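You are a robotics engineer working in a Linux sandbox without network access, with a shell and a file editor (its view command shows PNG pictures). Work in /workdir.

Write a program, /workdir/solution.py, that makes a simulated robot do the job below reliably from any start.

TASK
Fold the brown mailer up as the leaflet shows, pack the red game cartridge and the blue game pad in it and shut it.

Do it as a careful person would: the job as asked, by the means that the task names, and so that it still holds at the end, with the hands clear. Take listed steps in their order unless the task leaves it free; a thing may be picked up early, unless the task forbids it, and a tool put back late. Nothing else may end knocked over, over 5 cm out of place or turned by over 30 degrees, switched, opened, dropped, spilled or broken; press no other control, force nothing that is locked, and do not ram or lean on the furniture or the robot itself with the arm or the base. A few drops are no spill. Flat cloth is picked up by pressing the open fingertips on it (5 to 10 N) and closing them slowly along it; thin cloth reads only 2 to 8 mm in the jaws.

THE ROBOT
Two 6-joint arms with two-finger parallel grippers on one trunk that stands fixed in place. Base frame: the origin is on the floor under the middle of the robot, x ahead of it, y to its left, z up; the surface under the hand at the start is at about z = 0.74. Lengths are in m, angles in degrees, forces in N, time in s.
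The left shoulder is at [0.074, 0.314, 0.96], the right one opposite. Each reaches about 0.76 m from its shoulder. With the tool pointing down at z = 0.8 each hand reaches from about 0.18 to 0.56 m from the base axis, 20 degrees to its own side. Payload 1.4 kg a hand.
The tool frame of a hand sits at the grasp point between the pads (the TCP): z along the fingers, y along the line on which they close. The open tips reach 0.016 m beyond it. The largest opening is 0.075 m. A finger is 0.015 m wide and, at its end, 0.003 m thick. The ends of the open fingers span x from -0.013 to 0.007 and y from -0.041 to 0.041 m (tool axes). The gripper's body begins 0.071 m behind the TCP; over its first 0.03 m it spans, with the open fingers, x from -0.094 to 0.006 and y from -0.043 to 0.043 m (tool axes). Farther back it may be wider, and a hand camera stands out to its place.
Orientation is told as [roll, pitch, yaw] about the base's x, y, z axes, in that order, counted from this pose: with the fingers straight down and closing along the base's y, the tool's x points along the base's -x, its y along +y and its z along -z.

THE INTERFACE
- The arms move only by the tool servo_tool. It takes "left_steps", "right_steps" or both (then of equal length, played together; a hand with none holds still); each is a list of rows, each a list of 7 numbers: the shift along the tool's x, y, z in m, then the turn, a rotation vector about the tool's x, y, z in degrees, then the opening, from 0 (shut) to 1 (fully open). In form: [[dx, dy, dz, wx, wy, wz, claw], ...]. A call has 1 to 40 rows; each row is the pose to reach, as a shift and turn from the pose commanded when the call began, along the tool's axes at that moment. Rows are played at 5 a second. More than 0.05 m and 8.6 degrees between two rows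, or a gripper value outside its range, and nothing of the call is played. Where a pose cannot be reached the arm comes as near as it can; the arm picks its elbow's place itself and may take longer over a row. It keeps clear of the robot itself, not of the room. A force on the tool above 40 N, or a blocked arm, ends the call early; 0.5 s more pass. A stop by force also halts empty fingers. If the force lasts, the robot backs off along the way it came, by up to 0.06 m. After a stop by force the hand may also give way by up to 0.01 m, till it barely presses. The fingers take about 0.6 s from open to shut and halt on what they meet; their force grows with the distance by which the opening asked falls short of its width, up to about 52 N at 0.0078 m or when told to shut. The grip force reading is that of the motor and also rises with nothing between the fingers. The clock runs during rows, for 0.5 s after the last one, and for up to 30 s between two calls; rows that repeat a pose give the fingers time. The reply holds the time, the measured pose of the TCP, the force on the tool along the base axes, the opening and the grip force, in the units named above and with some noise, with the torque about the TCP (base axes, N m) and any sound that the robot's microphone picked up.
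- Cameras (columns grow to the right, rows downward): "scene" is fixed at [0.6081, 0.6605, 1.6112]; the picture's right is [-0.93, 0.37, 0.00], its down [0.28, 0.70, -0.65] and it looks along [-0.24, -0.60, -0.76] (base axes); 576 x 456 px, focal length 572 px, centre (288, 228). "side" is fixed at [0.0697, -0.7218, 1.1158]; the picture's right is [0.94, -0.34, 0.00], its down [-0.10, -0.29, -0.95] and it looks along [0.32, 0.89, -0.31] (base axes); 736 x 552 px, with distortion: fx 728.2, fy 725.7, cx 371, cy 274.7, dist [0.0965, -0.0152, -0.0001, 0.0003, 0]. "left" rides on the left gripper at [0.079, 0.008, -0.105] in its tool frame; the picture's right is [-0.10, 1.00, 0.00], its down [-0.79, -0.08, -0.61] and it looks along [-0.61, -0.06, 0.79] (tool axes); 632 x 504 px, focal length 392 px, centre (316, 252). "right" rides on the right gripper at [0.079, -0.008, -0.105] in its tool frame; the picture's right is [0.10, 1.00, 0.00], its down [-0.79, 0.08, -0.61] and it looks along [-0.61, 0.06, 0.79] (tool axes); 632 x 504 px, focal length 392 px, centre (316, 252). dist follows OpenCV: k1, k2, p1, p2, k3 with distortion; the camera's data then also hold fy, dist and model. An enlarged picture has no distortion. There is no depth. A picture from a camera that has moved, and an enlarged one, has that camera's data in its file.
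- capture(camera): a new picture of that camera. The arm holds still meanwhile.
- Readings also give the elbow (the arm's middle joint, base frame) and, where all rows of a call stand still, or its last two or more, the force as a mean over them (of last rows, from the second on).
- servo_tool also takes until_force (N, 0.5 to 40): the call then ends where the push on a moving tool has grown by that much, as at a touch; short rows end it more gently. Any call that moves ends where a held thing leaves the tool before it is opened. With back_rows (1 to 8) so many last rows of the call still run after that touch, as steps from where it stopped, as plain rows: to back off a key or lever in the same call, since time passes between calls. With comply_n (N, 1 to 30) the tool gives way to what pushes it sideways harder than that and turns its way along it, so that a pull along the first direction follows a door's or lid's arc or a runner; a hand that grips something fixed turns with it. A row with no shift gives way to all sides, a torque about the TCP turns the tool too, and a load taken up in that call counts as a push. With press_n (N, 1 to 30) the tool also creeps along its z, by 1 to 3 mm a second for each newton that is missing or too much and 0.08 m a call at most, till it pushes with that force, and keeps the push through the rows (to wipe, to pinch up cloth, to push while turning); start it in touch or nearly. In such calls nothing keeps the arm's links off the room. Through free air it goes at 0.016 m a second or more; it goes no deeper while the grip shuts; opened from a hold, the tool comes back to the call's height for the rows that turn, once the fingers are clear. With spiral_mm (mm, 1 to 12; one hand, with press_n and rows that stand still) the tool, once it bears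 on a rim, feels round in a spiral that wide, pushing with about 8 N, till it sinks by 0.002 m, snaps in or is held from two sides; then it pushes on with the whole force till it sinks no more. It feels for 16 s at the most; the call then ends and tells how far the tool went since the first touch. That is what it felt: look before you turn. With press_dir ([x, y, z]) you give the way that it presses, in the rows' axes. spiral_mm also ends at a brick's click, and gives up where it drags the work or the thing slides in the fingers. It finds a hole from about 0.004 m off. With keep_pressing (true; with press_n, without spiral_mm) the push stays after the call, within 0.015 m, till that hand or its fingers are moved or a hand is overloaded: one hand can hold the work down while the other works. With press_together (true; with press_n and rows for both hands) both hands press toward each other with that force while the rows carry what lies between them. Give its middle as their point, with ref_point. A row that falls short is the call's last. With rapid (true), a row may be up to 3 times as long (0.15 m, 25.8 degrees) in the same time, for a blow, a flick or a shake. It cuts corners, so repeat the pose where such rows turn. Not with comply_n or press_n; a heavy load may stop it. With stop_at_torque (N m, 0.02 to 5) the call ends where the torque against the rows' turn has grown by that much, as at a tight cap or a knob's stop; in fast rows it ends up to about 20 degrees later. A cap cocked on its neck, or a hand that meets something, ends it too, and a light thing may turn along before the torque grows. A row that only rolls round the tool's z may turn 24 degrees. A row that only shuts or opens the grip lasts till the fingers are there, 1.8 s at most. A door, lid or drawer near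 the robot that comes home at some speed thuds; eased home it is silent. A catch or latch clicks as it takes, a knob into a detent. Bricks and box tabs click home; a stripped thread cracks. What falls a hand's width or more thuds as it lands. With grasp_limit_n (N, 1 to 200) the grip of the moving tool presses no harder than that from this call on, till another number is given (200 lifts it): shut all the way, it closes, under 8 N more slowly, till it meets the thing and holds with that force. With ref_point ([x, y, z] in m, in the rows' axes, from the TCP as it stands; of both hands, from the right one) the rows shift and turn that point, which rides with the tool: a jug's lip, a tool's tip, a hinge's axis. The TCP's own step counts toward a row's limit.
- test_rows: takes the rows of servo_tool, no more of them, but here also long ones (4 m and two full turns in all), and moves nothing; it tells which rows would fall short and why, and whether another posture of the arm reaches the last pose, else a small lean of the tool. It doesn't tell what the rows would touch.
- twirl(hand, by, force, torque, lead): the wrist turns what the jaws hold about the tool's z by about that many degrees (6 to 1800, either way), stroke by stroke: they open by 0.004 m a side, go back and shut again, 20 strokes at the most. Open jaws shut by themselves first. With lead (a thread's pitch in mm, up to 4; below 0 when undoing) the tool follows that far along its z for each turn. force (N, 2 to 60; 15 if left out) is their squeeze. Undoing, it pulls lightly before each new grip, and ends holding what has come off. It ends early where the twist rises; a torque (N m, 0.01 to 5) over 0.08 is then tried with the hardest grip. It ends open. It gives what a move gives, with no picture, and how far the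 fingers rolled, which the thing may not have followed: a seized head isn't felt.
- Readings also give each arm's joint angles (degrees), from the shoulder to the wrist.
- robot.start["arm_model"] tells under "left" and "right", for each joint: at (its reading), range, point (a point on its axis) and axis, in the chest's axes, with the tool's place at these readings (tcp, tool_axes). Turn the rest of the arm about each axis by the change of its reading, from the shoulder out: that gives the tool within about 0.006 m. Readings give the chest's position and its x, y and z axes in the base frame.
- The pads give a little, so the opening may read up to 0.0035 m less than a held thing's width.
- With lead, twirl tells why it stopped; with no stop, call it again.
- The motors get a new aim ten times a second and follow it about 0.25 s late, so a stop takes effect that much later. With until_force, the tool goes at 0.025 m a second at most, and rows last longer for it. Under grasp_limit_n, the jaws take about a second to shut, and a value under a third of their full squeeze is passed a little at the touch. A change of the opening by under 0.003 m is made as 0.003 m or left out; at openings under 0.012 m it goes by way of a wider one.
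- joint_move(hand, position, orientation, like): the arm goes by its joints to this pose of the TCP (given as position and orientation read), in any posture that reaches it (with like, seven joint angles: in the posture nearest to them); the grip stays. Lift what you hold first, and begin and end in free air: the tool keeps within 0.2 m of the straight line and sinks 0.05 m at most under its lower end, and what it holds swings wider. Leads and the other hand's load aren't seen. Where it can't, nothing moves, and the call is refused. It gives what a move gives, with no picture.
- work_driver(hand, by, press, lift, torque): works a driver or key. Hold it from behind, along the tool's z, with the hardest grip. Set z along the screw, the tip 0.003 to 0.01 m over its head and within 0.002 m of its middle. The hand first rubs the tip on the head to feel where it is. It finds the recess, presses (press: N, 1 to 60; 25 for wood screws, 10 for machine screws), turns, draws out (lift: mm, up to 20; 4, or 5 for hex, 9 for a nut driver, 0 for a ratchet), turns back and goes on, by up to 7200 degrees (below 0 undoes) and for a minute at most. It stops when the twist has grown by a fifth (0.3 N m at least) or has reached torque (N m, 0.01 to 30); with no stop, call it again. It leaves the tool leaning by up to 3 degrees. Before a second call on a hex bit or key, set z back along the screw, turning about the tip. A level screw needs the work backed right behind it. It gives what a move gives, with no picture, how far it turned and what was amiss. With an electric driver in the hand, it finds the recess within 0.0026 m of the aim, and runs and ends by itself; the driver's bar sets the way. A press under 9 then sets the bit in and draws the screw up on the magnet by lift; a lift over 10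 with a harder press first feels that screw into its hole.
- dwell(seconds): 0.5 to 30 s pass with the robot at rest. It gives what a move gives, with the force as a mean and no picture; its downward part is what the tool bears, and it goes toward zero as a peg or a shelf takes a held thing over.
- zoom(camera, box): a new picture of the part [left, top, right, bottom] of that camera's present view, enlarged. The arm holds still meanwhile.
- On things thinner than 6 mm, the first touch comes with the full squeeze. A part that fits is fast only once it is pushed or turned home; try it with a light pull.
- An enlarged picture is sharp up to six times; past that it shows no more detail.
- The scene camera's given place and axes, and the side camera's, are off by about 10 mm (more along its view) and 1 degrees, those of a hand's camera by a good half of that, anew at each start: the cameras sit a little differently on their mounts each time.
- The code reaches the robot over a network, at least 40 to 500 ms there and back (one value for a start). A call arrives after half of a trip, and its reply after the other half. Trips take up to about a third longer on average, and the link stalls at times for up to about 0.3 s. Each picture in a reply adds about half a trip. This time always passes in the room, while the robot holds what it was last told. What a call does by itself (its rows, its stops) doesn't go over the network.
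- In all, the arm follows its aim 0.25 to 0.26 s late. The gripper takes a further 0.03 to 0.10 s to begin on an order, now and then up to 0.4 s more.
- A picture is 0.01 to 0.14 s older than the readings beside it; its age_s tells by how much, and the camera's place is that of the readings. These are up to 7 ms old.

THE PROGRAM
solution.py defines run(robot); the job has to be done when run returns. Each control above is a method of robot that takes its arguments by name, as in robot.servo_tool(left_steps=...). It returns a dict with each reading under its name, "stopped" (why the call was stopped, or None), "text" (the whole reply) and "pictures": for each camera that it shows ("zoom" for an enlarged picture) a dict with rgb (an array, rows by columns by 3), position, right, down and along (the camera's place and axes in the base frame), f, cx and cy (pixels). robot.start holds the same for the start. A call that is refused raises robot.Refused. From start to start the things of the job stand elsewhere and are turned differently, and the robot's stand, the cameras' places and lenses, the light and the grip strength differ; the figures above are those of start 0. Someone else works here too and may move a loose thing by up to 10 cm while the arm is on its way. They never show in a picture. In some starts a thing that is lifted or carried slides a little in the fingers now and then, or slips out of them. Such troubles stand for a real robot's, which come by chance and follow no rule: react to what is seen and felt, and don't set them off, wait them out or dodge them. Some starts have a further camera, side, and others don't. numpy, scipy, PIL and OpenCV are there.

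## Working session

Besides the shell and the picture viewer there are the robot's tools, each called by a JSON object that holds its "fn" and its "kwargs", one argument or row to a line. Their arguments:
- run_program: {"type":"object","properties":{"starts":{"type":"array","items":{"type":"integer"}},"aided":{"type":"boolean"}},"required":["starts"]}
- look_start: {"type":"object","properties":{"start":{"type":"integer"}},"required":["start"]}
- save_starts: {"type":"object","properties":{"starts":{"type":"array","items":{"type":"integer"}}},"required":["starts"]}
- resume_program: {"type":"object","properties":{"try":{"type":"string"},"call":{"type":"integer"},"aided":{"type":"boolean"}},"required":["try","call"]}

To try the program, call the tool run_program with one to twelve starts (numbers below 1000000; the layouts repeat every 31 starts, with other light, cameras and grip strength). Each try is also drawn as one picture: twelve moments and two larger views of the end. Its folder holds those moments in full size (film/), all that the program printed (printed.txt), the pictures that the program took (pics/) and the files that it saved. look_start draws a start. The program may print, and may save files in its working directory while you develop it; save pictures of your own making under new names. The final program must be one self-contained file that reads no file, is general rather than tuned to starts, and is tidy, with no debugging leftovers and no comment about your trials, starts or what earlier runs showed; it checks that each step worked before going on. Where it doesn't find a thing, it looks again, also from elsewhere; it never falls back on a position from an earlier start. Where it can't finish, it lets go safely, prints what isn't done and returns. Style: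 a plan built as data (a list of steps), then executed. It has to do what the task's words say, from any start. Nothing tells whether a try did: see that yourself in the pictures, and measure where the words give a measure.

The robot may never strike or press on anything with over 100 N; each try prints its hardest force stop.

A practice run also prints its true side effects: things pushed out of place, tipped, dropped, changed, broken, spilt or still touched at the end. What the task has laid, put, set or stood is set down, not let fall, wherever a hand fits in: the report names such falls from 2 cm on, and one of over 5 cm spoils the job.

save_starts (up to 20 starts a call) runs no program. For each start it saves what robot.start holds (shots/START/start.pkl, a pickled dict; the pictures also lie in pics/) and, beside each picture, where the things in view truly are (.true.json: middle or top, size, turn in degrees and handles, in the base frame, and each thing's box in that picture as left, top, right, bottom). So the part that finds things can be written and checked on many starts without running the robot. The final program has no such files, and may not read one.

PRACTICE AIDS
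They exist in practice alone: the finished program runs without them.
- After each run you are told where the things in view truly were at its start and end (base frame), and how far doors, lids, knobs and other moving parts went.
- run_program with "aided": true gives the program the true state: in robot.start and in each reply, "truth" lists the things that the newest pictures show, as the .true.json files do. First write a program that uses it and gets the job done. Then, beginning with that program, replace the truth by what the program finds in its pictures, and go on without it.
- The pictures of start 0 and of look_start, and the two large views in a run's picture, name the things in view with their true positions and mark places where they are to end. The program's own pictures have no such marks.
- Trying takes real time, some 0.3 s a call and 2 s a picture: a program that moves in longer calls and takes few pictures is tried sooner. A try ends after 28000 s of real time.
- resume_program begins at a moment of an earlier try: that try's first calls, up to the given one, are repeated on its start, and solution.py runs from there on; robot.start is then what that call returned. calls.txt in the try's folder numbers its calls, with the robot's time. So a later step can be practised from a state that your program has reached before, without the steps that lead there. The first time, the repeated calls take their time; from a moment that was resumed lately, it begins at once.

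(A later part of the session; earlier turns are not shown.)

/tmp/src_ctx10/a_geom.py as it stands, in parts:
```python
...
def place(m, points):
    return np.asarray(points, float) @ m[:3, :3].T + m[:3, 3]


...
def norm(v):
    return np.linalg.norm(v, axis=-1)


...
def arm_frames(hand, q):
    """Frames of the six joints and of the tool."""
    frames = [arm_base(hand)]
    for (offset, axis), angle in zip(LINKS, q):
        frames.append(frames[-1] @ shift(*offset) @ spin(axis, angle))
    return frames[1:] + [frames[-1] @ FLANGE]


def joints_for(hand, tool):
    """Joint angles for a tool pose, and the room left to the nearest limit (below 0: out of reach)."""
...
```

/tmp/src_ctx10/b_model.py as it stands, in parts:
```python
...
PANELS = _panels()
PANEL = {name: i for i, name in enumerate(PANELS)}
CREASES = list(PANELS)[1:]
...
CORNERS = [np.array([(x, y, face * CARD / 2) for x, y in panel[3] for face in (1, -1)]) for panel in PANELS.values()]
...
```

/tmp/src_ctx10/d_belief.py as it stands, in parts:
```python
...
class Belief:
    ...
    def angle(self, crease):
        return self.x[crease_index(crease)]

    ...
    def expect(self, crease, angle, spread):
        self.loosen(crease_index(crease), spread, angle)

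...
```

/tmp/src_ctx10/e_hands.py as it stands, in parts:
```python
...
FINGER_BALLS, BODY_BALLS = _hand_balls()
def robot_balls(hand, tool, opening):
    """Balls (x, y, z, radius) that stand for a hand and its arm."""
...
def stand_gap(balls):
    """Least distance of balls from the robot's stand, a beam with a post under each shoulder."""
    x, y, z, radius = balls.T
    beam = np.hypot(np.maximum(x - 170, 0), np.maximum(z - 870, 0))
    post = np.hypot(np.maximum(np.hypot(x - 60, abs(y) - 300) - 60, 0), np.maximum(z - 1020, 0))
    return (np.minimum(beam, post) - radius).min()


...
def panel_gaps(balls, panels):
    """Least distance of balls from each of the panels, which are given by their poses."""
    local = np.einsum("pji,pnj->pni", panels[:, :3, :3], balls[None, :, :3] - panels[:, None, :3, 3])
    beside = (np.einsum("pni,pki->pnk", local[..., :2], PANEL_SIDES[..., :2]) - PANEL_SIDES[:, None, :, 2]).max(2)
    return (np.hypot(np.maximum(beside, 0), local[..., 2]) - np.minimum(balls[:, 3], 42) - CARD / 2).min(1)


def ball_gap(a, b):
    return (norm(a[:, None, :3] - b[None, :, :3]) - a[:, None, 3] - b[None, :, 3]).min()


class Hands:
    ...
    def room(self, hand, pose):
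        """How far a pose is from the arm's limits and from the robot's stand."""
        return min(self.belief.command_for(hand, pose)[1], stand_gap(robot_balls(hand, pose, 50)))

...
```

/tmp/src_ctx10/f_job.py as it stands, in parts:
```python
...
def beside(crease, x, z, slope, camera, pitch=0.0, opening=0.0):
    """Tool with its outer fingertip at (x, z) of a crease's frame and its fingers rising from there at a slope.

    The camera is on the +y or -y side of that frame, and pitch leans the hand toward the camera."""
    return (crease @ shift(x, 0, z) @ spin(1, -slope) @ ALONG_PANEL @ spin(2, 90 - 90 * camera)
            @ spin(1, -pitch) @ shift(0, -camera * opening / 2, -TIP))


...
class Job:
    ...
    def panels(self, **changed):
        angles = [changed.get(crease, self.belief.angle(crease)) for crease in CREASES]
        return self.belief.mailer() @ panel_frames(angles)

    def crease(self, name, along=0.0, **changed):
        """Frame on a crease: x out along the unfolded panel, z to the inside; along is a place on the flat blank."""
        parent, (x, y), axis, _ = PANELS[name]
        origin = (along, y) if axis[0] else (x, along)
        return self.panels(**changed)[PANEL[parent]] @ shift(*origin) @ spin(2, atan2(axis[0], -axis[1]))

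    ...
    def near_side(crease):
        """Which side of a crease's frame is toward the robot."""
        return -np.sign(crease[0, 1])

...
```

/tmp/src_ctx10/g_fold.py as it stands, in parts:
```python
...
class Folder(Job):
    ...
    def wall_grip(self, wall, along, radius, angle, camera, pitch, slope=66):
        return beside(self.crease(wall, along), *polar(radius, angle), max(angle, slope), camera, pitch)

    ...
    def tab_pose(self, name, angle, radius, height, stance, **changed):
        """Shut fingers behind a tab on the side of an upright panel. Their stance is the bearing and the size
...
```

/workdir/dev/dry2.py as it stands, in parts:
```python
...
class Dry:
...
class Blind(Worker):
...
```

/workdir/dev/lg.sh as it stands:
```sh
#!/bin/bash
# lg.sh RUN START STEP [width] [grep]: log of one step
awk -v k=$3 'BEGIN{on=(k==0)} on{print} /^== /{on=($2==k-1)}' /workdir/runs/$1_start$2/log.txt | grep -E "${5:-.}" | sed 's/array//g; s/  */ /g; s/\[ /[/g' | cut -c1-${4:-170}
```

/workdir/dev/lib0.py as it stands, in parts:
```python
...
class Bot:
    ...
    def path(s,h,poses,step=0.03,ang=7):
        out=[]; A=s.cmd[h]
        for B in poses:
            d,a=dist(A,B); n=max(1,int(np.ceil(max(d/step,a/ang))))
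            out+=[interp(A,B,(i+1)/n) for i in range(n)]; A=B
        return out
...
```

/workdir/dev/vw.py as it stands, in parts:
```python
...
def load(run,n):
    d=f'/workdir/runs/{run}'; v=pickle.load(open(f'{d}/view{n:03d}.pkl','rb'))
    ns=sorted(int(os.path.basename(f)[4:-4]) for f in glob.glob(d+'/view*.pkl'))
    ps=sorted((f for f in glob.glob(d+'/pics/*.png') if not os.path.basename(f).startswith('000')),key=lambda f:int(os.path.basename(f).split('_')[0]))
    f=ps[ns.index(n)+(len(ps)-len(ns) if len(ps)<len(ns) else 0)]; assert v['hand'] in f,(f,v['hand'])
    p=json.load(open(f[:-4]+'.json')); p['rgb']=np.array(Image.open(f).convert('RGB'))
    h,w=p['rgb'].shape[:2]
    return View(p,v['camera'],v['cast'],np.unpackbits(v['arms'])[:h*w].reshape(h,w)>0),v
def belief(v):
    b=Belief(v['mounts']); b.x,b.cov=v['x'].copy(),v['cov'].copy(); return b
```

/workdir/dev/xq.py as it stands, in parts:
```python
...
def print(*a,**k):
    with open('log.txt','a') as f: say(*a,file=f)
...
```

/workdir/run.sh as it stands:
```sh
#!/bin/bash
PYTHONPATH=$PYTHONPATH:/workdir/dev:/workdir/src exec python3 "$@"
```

```bash
cd /workdir; for s in 31 33 35 37 38 40 44 47 48 54 58 61; do echo "-- $s: $(grep -c leant runs/055_start$s/log.txt)"; grep -n "leant" runs/055_start$s/log.txt | sed "s/'stops so far[^']*'//" | awk 'NR==1{print} {l=$0} END{if(NR>1)print l}' | cut -c1-140; done; grep "^==" runs/055_start37/log.txt | cut -c1-60;  ls runs/055_start37/film
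```

```text
-- 31: 1
79:   TEXT 207 ['the right forearm leant on something, up to 4 N']
-- 33: 8
89:   TEXT 233 ['the right forearm leant on something, up to 5 N']
102:   TEXT 240 ['the right forearm leant on something, up to 7 N']
-- 35: 7
96:   TEXT 258 ['the right forearm leant on something, up to 5 N']
107:   TEXT 264 ['the right forearm leant on something, up to 5 N']
-- 37: 0
-- 38: 7
91:   TEXT 240 ['the right forearm leant on something, up to 5 N']
102:   TEXT 246 ['the right forearm leant on something, up to 5 N']
-- 40: 8
75:   TEXT 202 ['the right forearm leant on something, up to 4 N']
88:   TEXT 209 ['the right forearm leant on something, up to 5 N']
-- 44: 7
80:   TEXT 201 ['the right forearm leant on something, up to 6 N']
91:   TEXT 207 ['the right forearm leant on something, up to 5 N']
-- 47: 7
72:   TEXT 186 ['the right forearm leant on something, up to 5 N']
83:   TEXT 192 ['the right forearm leant on something, up to 5 N']
-- 48: 8
83:   TEXT 205 ['the right forearm leant on something, up to 5 N']
176:   TEXT 371 ['the left forearm leant on something, up to 10 N']
-- 54: 7
86:   TEXT 222 ['the right forearm leant on something, up to 5 N']
97:   TEXT 228 ['the right forearm leant on something, up to 5 N']
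-- 58: 7
95:   TEXT 241 ['the right forearm leant on something, up to 5 N']
106:   TEXT 247 ['the right forearm leant on something, up to 6 N']
-- 61: 8
88:   TEXT 226 ['the right forearm leant on something, up to 4 N']
101:   TEXT 233 ['the right forearm leant on something, up to 5 N']
== 0 find the mailer ck21 t=46 cpu=5 [ 382. -158.  -97.]  ed
== 1 clear the cartridge away ck40 t=88 cpu=7 [ 382. -158.  
== 2 clear the pad away ck59 t=120 cpu=8 [ 382. -158.  -97.]
00_0s.png
01_16s.png
02_34s.png
03_51s.png
04_68s.png
05_88s.png
06_93s.png
07_112s.png
08_128s.png
09_157s.png
10_193s.png
11_233s.png
```

```bash
cd /workdir; sed -n '84,104p' runs/055_start33/log.txt | sed 's/array//g; s/  */ /g' | cut -c1-170; cat dev/dry2.py; ls runs/055_start33/film; awk '$1>=232 && $1<=241' runs/055_start33/calls.txt | tr '\n' ';'
```

```text
 see#228 r q0.99 d[ 0.2 0.2 -0.1] e[-2. -0.5 -1. ] Lfroear -23>-23~1.3(-9.0)!
 #229 behind r42 b-42 y-1 Fr-0.3 Ft-0.1 op0.0 | x 382
 #230 sweep -2 r32 b2 y-0 Fr-0.3 Ft1.5 op0.0 | Rfroear 24.6 yaw -87
 #231 sweep 42 r28 b33 y-1 Fr-0.0 Ft2.0 op0.0 | Rfroear 59 x 383 y 3
 #232 sweep 73 r34 b86 y-4 Fr0.2 Ft1.2 op0.0 | Rfroear 102.4
 TEXT 233 ['the right forearm leant on something, up to 5 N']
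 #233 sweep 126 r37 b107 y-7 Fr-1.0 Ft3.1 op0.0 | Rfroear 120.5 Lfroear -6.7 x 385 y 4 yaw -86
 TEXT 234 ['the right forearm leant on something, up to 7 N']
 #234 sweep 131 r37 b121 y-9 Fr-0.9 Ft3.9 op0.0 | Rfroear 135.8 x 386 y 6 yaw -85
 TEXT 235 ['the right forearm leant on something, up to 7 N']
 #235 sweep 131 r38 b121 y-9 Fr-0.9 Ft3.9 op0.0 | 
 TEXT 236 ['the right forearm leant on something, up to 7 N']
 #236 sweep 131 r37 b122 y-10 Fr-0.7 Ft4.0 op0.0 | Rfroear 137.8 yaw -84 til 1
 TEXT 237 ['the right forearm leant on something, up to 7 N']
 #237 sweep 131 r39 b122 y-9 Fr-0.9 Ft3.8 op0.0 | bac 71.2
 TEXT 238 ['the right forearm leant on something, up to 7 N']
 #238 sweep 131 r38 b123 y-9 Fr-0.7 Ft3.8 op0.0 | Rfroear 138.9
 TEXT 239 ['the right forearm leant on something, up to 7 N']
 TEXT 240 ['the right forearm leant on something, up to 7 N']
 #240 ear op0.0 | Rfroear 82.3 x 383 y 4 yaw -87 til 0
 see#242 r q0.78 d[-0.6 0.5 0.3] e[-3.6 -2. -1.7] Rfroear 84>86~1.3(82.3) Lfroear -23>-23~1.3(-7.2)!
"""dry2.py starts...: the whole plan on a kinematic stand-in"""
import sys; sys.path[:0]=['/workdir/src','/workdir/dev']
from xq import *
from builtins import print
import io, contextlib, traceback
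class Dry:
    Refused=RuntimeError
    def __init__(s,start):
        s.start=dict(pickle.load(open(f'/workdir/shots/{start}/start.pkl','rb'))); s.t=0; s.pics=s.start['pictures']
        s.cmd={h:read_pose(s.start,h) for h in HANDS}; s.op={h:75. for h in HANDS}; s.start.update(s.reply())
    def reply(s):
        r=dict(stopped=None,text='click',time_s=round(s.t,1),pictures=s.pics)
        for h in HANDS:
            m=s.cmd[h]@DOWN
            r.update({h+'_position':m[:3,3]/1000,h+'_orientation':Rotation.from_matrix(m[:3,:3]).as_euler('xyz',degrees=True),h+'_contact_force':[0,0,0],h+'_ft_torque':[0,0,0],h+'_opening':max(s.op[h],4.5)/1000,h+'_gripper_force':0})
        return r
    def servo_tool(s,**kw):
        for h in HANDS:
            if h+'_steps' in kw:
                rows=kw[h+'_steps']; n=len(rows); last=np.eye(4)
                for r in rows:
                    m=motion(np.multiply(r[:6],(1e3,1e3,1e3,1,1,1))); d=twist(inverse(last)@m); last=m
                    assert norm(d[:3])<=50 and norm(d[3:])<=8.6,d
                s.cmd[h]=s.cmd[h]@m; s.op[h]=rows[-1][6]*75
        s.t+=n/5+0.8; return s.reply()
    def dwell(s,seconds): s.t+=seconds; return s.reply()
    def capture(s,camera): s.t+=.5; return s.reply()
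def truths(n):
    T={}
    for c in ('left','right','scene'):
        T.update({t['name']:t for t in json.load(open(f'/workdir/shots/{n}/pics/000_{c}.true.json'))['things']})
    return T
EDGE={11:390,27:345,4:320,17:320,24:320}
class Blind(Worker):
    def note(j,*a): pass
    def view(j,camera):
        j.hands.snap(camera); j.pics+=1
        class V:
            def table_edge(v): return j.E
            def find_mailer(v,*a): return j.M
            def find_item(v,item): return j.places.get(item,j.I[item]) if item not in j.moved else j.moved[item]
        return V()
    def glance(j,h,doubtful=()):
        j.view(h); j.belief.cov[:22,:22]=np.eye(22)*.3; return .9
    def carry(j,item,*s,**o): j.hands.go(item.hand,*s,**o)
    def set_down(j,item,pose,lead,opening):
        super().set_down(item,pose,lead,opening); j.moved[item]=pose@inverse(j.heldp)
    def pick(j,item,where,way):
        j.heldp=super().pick(item,where,way); j.log.append(f'{item.name[:3]}{way}'); return j.heldp
    def check_packed(j,item): j.overlook(item.hand,j.spot(0,-10,20),230)
def trial(n,edge=None,yaw=None,until=99):
    T=truths(n); j=Blind(Dry(n)); t=T['brown mailer']; j.pics=0; j.log=[]; j.moved={}
    j.E=edge or EDGE.get(n,165); j.M=np.array([t['centre'][0]*1000,t['centre'][1]*1000,t['yaw'] if yaw is None else yaw])
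    j.I={i:lying(T[i.name]['centre'][0]*1000,T[i.name]['centre'][1]*1000,T[i.name]['yaw']+90) if i.name in T else lying(420,330*SIDE[i.hand],0) for i in (CARTRIDGE,PAD)}
    t0=time.process_time(); bad=[]
    for k,step in enumerate(PLAN[:until]):
        try: j.leeway=99; j.attempt(step)
        except Trouble as e:
            fr=[f.name for f in traceback.extract_tb(e.__traceback__)][2:5]; bad.append(f'{k} {step.name}: {e} {fr}')
            if k<4: break
            j.hold=None; j.hands.robot.cmd={h:standing_by(h) for h in HANDS}; j.hands.reply=j.hands.robot.reply(); j.hands.sent=dict(j.hands.robot.cmd)
    print(n,j.M,f't={j.hands.robot.t:.0f} pics={j.pics} cpu={time.process_time()-t0:.0f}',j.log,{i.name[:3]:m[:2,3].round() for i,m in j.moved.items()} if until<9 else '',*['\n    '+b for b in bad],flush=True)
    return j
if __name__=='__main__':
    for n in sys.argv[2:] or range(31): trial(int(n),until=int(sys.argv[1]))
00_0s.png
01_35s.png
02_71s.png
03_106s.png
04_163s.png
05_227s.png
06_316s.png
07_442s.png
08_611s.png
09_714s.png
10_842s.png
11_961s.png
232 502.8 s servo_tool;233 504.2 s servo_tool;234 505.5 s servo_tool;235 506.7 s servo_tool;236 508.0 s servo_tool;237 509.3 s servo_tool;238 510.5 s servo_tool;239 515.2 s dwell;240 517.6 s servo_tool;241 520.4 s servo_tool;
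```

```bash
cd /workdir; cat dev/w5.py | head -40; cat > dev/w9.py <<'EOF'
import sys; sys.path[:0]=['/workdir/src','/workdir/dev']
from xq import *
from builtins import print
from dry2 import *
ck=pickle.load(open('/workdir/runs/055_start33/view242.pkl','rb'))
j=Blind(Dry(2)); j.belief.x=ck['x'].copy(); j.belief.x[28:]=0; j.edge=165; j.pics=0
print(j.belief.x[:3],{c:round(j.belief.angle(c)) for c in CREASES})
j.belief.expect('front',89,1)
hold=j.wall_grip('front',-62,40-4,89,-1,38)
B=robot_balls('left',hold,3)
print('hold',joints_for('left',hold))
for a in (40,73,100,120,131):
    P=j.tab_pose('right front ear',a,31,36,((15, 32, -10), (43, 31, 15)))
    A=robot_balls('right',P,0); D=norm(A[:,None,:3]-B[None,:,:3])-A[:,None,3]-B[None,:,3]
    i,k=np.unravel_index(D[-7:].argmin(),D[-7:].shape)
    pg=panel_gaps(A[-7:],j.panels())
    print(a,joints_for('right',P),'arm-other',round(D[-7:].min()),i,k-len(B),'all',round(D.min()),'stand',round(stand_gap(A[-7:])),'panel',list(PANELS)[pg.argmin()],round(pg.min()),'wrist',A[-2:,:3].round())
print(B[-2:].round())
EOF
./run.sh dev/w9.py
```

```text
"""arm-to-arm gaps per step, dry"""
from dry2 import *
import dry2
def gaps(n,first,last,pose,home=None):
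    j=Blind(Dry(n)); j.pics=0; j.log=[]; j.moved={}; j.edge=165; j.leeway=99; j.belief.x[:3]=pose
    j.I={i:lying(420,350*SIDE[i.hand],0) for i in (CARTRIDGE,PAD)}; j.bring_home=lambda *a:None
    R=j.hands.robot; R.cmd={h:standing_by(h) for h in HANDS}; j.hands.reply=R.reply(); j.hands.sent=dict(R.cmd)
    if first>8:
        for c,a in (('front',90),('back',44 if first==9 else 73),('flap',31),('left front ear',-20),('right front ear',-20)): j.belief.expect(c,a,1)
    if first>12:
        for c in ("outer wall","wall top","inner wall","front ear","back ear"): j.belief.expect('right '+c,90,1)
        j.belief.expect('back',88,1)
    play_=j.hands._play; rec=[]
    def spy(rows,rest,o):
        n=max(map(len,rows.values()))
        for k in range(0,n):
            B={h:robot_balls(h,*(rows[h][min(k,len(rows[h])-1)] if h in rows else (j.hands.sent[h],j.hands.grip[h]))) for h in HANDS}
            a,b=B['left'],B['right']; d=norm(a[:,None,:3]-b[None,:,:3])-a[:,None,3]-b[None,:,3]
            if d.min()<60:
                nb=len(BODY_BALLS)+7; e=d[-nb:,-nb:]; i,m=np.unravel_index(e.argmin(),e.shape)
                rec.append((int(e.min()),int(d[-7:,-7:].min()),[f.name for f in traceback.extract_stack() if 'src' in f.filename and 'e_hands' not in f.filename][-1],int(i-len(BODY_BALLS)),int(m-len(BODY_BALLS))))
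        return play_(rows,rest,o)
    j.hands._play=spy; out=[]
    for k in range(first,last+1):
        rec.clear()
        try: j.attempt(PLAN[k])
        except Trouble as e: out.append(f'{k}:X {e}'); j.hold=None; R.cmd={h:standing_by(h) for h in HANDS}; j.hands.reply=R.reply(); j.hands.sent=dict(R.cmd); continue
        if rec and min(rec)[0]<45: out.append(f'{k}:{min(rec)}'.replace(' ','').replace("'",''))
    print(pose,*out)
if __name__=='__main__':
    for p in ((369,12,-4),(397,-2,187),(363,13,179),(374,4,-2),(359,-5,0),(368,17,179)): gaps(0,4,7,p)
    for p in ((390,-2,-87),(379,-3,-86),(381,12,-84),(375,8,-90)): gaps(0,10,21,p)
[380.    1.5 -89. ] {'front': 89, 'back': 73, 'lid': 1, 'flap': 26, 'right back ear': 0, 'right front ear': 84, 'right outer wall': -1, 'right wall top': 0, 'right inner wall': 1, 'right wing': 0, 'left back ear': -1, 'left front ear': -23, 'left outer wall': -1, 'left wall top': 0, 'left inner wall': 1, 'left wing': -1}
hold (array([-31.1,  21. ,  41.7,   4. , -30.9,  51.7]), np.float64(43.27522601361349))
40 (array([ 23.9,  33.2,  18. ,  38. ,  31.3, -60.4]), np.float64(50.029328084952695)) arm-other 141 6 -67 all 76 stand 184 panel flap 76 wrist [[ 394. -152. 1028.]
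 [ 395. -152.  954.]]
73 (array([ 25.9,  37.8,   9.9,  44.3,  30.9, -65.1]), np.float64(43.68270883282377)) arm-other 127 6 -35 all 62 stand 198 panel flap 51 wrist [[ 412. -129. 1028.]
 [ 410. -131.  954.]]
100 (array([ 28.1,  40.6,   4.8,  48.4,  30.5, -68.2]), np.float64(39.58044908975463)) arm-other 110 6 -35 all 46 stand 202 panel flap 34 wrist [[ 418. -108. 1028.]
 [ 414. -111.  954.]]
120 (array([ 30. ,  42. ,   2.3,  50.8,  30.1, -70.2]), np.float64(37.229637560179775)) arm-other 96 6 -35 all 34 stand 201 panel flap 27 wrist [[ 418.  -93. 1028.]
 [ 413.  -96.  954.]]
131 (array([ 31.1,  42.5,   1.4,  51.8,  29.9, -71.3]), np.float64(36.18166080308474)) arm-other 89 6 -35 all 27 stand 199 panel flap 25 wrist [[ 417.  -85. 1028.]
 [ 410.  -89.  954.]]
[[ 300.  155. 1016.   60.]
 [ 325.  140.  948.   56.]]
```

```bash
cd /workdir; for s in 31 33 35 38 40 44 47 48 54 58 61; do a=$(grep "right forearm" runs/055_start$s/log.txt | head -1 | awk '{print $2}'); b=$(grep "right forearm" runs/055_start$s/log.txt | tail -1 | awk '{print $2}'); echo "$s: $(awk -v a=$a -v b=$b '$1==a-1||$1==b{printf "%s ",$2}' runs/055_start$s/calls.txt) | $(ls runs/055_start$s/film | sed 's/.png//; s/.._//' | tr '\n' ' ')"; done; dev/lg.sh 055 33 13 120 sweep; dev/lg.sh 055 31 10 120 "sweep|TEXT"; grep -l leant runs/04[79]*/log.txt runs/04[79]*/printed.txt 2>/dev/null
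```

```text
31: 476.3 477.7  | 0s 42s 77s 117s 167s 261s 369s 569s 673s 791s 978s 1091s 
33: 502.8 517.6  | 0s 35s 71s 106s 163s 227s 316s 442s 611s 714s 842s 961s 
35: 547.4 561.3  | 0s 38s 81s 126s 202s 287s 452s 629s 780s 915s 1135s 1256s 
38: 549.1 563.7  | 0s 39s 75s 113s 165s 240s 298s 425s 594s 734s 863s 984s 
40: 406.9 421.5  | 0s 32s 65s 113s 162s 236s 345s 477s 620s 772s 904s 978s 
44: 442.9 456.2  | 0s 44s 90s 139s 220s 345s 545s 714s 880s 1029s 1232s 1423s 
47: 426.9 441.2  | 0s 44s 95s 136s 221s 342s 527s 691s 852s 996s 1200s 1338s 
48: 463.0 476.9  | 0s 39s 60s 106s 160s 231s 287s 401s 552s 686s 809s 939s 
54: 462.3 475.8  | 0s 35s 56s 84s 131s 167s 234s 296s 411s 573s 637s 737s 
58: 535.0 549.1  | 0s 44s 85s 128s 180s 259s 409s 573s 710s 836s 1031s 1135s 
61: 467.7 481.7  | 0s 35s 72s 97s 146s 206s 290s 411s 565s 661s 781s 877s 
 #319 sweep -1 r33 b-0 y-3 Fr-0.5 Ft1.6 op0.0 | Lfroear 27.1 fro 90.8
 #320 sweep 40 r29 b32 y-2 Fr0.1 Ft2.0 op0.0 | Lfroear 61.2 x 377
 #321 sweep 72 r30 b78 y-2 Fr0.5 Ft1.5 op0.0 | Lfroear 96.8
 #322 sweep 118 r27 b113 y-3 Fr0.4 Ft1.6 op0.0 | Lfroear 128.5 Lwin -1.4 y 3
 #323 sweep 131 r25 b129 y-3 Fr0.7 Ft1.8 op0.0 | Lfroear 142.3 Loutwal 0
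 #203 sweep -3 r32 b1 y-1 Fr-0.6 Ft1.4 op0.0 | Rfroear 23 Lfroear -9.8 x 390 y -1 yaw -91
 #204 sweep 41 r27 b29 y-1 Fr0.0 Ft1.9 op0.0 | Rfroear 55.6
 #205 sweep 69 r36 b81 y-5 Fr-0.1 Ft1.6 op0.0 | Rfroear 94.8 y 0 yaw -90
 #206 sweep 121 r37 b116 y-8 Fr-0.4 Ft2.8 op0.0 | Rfroear 124.3 bac 71.1 Lfroear -8.2 x 391
 TEXT 207 ['the right forearm leant on something, up to 4 N']
 #207 sweep 131 r38 b134 y-11 Fr-0.1 Ft3.3 op0.0 | Rfroear 137.4
runs/049_start13/log.txt
```

```bash
cd /workdir; cat >> dev/w9.py <<'EOF'
i,k=np.unravel_index(D.argmin(),D.shape); print('closest',i-len(A),A[i],k-len(B),B[k])
print('flap corners',place(j.panels()[PANEL['flap']],CORNERS[PANEL['flap']]).round())
print('wing corners',place(j.panels()[PANEL['right wing']],CORNERS[PANEL['right wing']]).round())
print('right body',A[-14:].round())
j.belief.expect('back',88,1)
for a in (100,131):
    P=j.tab_pose('left front ear',a,31,36,((15, 32, -10), (43, 31, 15)))
    A=robot_balls('left',P,0); pg=panel_gaps(A[-7:],j.panels()); print(a,list(PANELS)[pg.argmin()],round(pg.min()),A[-2:].round())
print('flap corners',place(j.panels()[PANEL['flap']],CORNERS[PANEL['flap']]).round())
EOF
./run.sh dev/w9.py | tail -42; grep "^== 1[0-3]" runs/055_start33/log.txt | cut -c1-220
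```

```text
 [ 404. -135.  888.   12.]
 [ 407. -157.  878.   12.]
 [ 409. -186.  858.   20.]
 [ 266. -176. 1198.   40.]
 [ 296. -158. 1164.   40.]
 [ 326. -140. 1130.   42.]
 [ 356. -122. 1096.   46.]
 [ 386. -103. 1062.   54.]
 [ 417.  -85. 1028.   60.]
 [ 410.  -89.  954.   56.]]
100 flap 11 [[ 413.  113. 1028.   60.]
 [ 410.  115.  954.   56.]]
131 flap -8 [[ 412.   90. 1028.   60.]
 [ 407.   93.  954.   56.]]
flap corners [[431.  70. 893.]
 [433.  70. 894.]
 [433. -65. 893.]
 [435. -65. 894.]
 [421. -65. 920.]
 [423. -65. 921.]
 [418. -64. 926.]
 [420. -64. 927.]
 [415. -61. 932.]
 [418. -61. 933.]
 [413. -56. 936.]
 [415. -56. 937.]
 [412. -50. 939.]
 [414. -50. 940.]
 [411. -43. 940.]
 [413. -43. 941.]
 [409.  48. 940.]
 [412.  48. 941.]
 [410.  54. 939.]
 [412.  54. 940.]
 [411.  61. 936.]
 [413.  61. 937.]
 [413.  65. 932.]
 [415.  65. 933.]
 [415.  69. 926.]
 [418.  69. 927.]
 [418.  70. 920.]
 [421.  70. 921.]]
== 10 fold the right front ear in ck242 t=520 cpu=31 [383.   4. -87.] Rfroear 82 Lfroear -7 fro 90 bac 71? fla 26? 
== 11 fold the right back ear in ck266 t=573 cpu=37 [381.   2. -88.] Rfroear 82 Lfroear -14 fro 89? Rbacear 82 bac 88 fla 26? 
== 12 fold the right side ck293 t=637 cpu=40 [380.   3. -88.] Rinnwal 87 Rfroear 89 Lfroear -14? Rwaltop 93 Routwal 90 fro 89? Rbacear 89? bac 88 fla 26 
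== 13 fold the left front ear in ck327 t=701 cpu=44 [377.   3. -87.] Rinnwal 88 Rfroear 90 Lfroear 82 Rwaltop 93 Routwal 90 fro 91 Rbacear 90 bac 88 fla 26? 
```

```bash
cd /workdir; ./run.sh dev/w9.py | grep -E "^closest"; python3 - <<'EOF'
import json,glob
print(glob.glob('/workdir/runs/055_start33/pics/24*'))
EOF
grep -n "leant" runs/049_start13/log.txt | cut -c1-120 | head -3; grep -n "^==" runs/049_start13/log.txt | cut -c1-70
```

```text
closest -67 [356.9  -9.7 875.2  11. ] -67 [340.4  35.7 882.6  11. ]
['/workdir/runs/055_start33/pics/243_left.png', '/workdir/runs/055_start33/pics/246_left.json', '/workdir/runs/055_start33/pics/243_left.json', '/workdir/runs/055_start33/pics/246_left.png']
82:   TEXT 218 ['the right forearm leant on something, up to 5 N']
84:   TEXT 219 ['the right forearm leant on something, up to 4 N']
86:   TEXT 220 ['the right forearm leant on something, up to 5 N']
5:== 0 find the mailer ck19 t=40 cpu=5 [485.  96. -84.]  edge 274.0
12:== 1 clear the cartridge away ck36 t=66 cpu=7 [485.  96. -84.]  
18:== 2 clear the pad away ck53 t=89 cpu=7 [485.  96. -84.]  
30:== 3 lay the blank across ck83 t=154 cpu=12 [359.  -5.   0.]  
41:== 4 lift the flap's edge ck108 t=201 cpu=14 [359.  -4.   0.] fla 3
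54:== 5 raise the front wall ck136 t=252 cpu=16 [359.  -3.   0.] fro 6
58:== 6 bend the front wall upright ck151 t=294 cpu=17 [361.   0.   0.
65:== 7 raise the back wall ck172 t=348 cpu=20 [361.   0.   0.] Rfroea
68:== 8 turn the mailer to the robot ck184 t=371 cpu=21 [376.   3. -91
72:== 9 bend the back wall upright ck199 t=410 cpu=23 [385.  -7. -86.]
96:== 10 fold the right front ear in ck226 t=452 cpu=26 [385.  -4. -85
109:== 11 fold the right back ear in ck252 t=505 cpu=32 [382.  -3. -86
126:== 12 fold the right side ck278 t=564 cpu=34 [379.  -3. -86.] Rfro
140:== 13 fold the left front ear in ck308 t=618 cpu=41 [379.  -4. -86
153:== 14 fold the left back ear in ck324 t=650 cpu=43 [378.  -4. -86.
```

```bash
cd /workdir; cat > dev/w9.py <<'EOF'
import sys; sys.path[:0]=['/workdir/src','/workdir/dev']
from xq import *
from builtins import print
from dry2 import *
j=Blind(Dry(2)); j.edge=165; j.pics=0
for c,a in (('front',89),('flap',28),('lid',1)): j.belief.expect(c,a,1)
def motor(h,P):
    f=arm_frames(h,joints_for(h,P)[0]); return np.r_[place(f[4],(0,0,45)),32][None]
for st in (((15,32,-10),(43,31,15)),((15,32,-10),(25,31,15)),((5,32,-10),(10,33,10)),((5,32,-10),(15,36,15)),((0,32,-10),(0,36,15)),((5,32,-10),(20,40,20))):
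  out=[]
  for side,backs in (('right',(68,73,80)),('left',(88,))):
    r=[]
    for x in (380,395,415):
      for back in backs:
        j.belief.x[:3]=x,8,-88; j.belief.expect('back',back,1)
        B=robot_balls('left',j.wall_grip('front',-62,36,89,-1,38),3) if side=='right' else robot_balls('right',beside(j.crease('right outer wall',-4),-3.4,36,90,j.near_side(j.crease('right outer wall',-4)),46),10)
        for a in (-40,0,40,73,100,120,131):
            P=j.tab_pose(side+' front ear',a,31,36,st); A=robot_balls(side,P,0); pn=j.panels(**{side+' front ear':min(a+14,142)})
            nf=2*len(FINGER_BALLS); pg=panel_gaps(A[:nf],pn); 
            r.append((panel_gaps(motor(side,P),pn).min(),panel_gaps(A[nf:],pn).min(),ball_gap(A,B),j.hands.room(side,P),pg[PANEL[side+' front ear']] if a>100 else 99,np.delete(pg,PANEL[side+' front ear']).min()))
    out.append(np.min(r,0))
  print(st,*out)
EOF
./run.sh dev/w9.py
```

```text
((15, 32, -10), (43, 31, 15)) [-14.3   3.8  26.9  28.2  -0.2  12.4] [  5.4 -11.8  37.   32.4  -0.2  12.4]
((15, 32, -10), (25, 31, 15)) [ 5.9 25.7 33.  43.8 -1.1 12.4] [ 3.3  7.9 41.1 46.7 -1.1 12.4]
((5, 32, -10), (10, 33, 10)) [29.2 35.7 37.5 46.3 -1.5 14.4] [17.4 14.4 47.2 41.8 -1.5 14.4]
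((5, 32, -10), (15, 36, 15)) [27.2 32.4 41.2 42.5 -1.3 14.4] [18.2 14.5 51.5 41.8 -1.3 14.4]
((0, 32, -10), (0, 36, 15)) [51.9 35.6 41.7 43.1 -2.9 11.8] [36.6 25.8 54.2 38.7 -2.9 11.8]
((5, 32, -10), (20, 40, 20)) [28.  28.4 47.1 35.1 -0.7 14.4] [22.9 13.4 57.6 38.2 -0.7 14.4]
```

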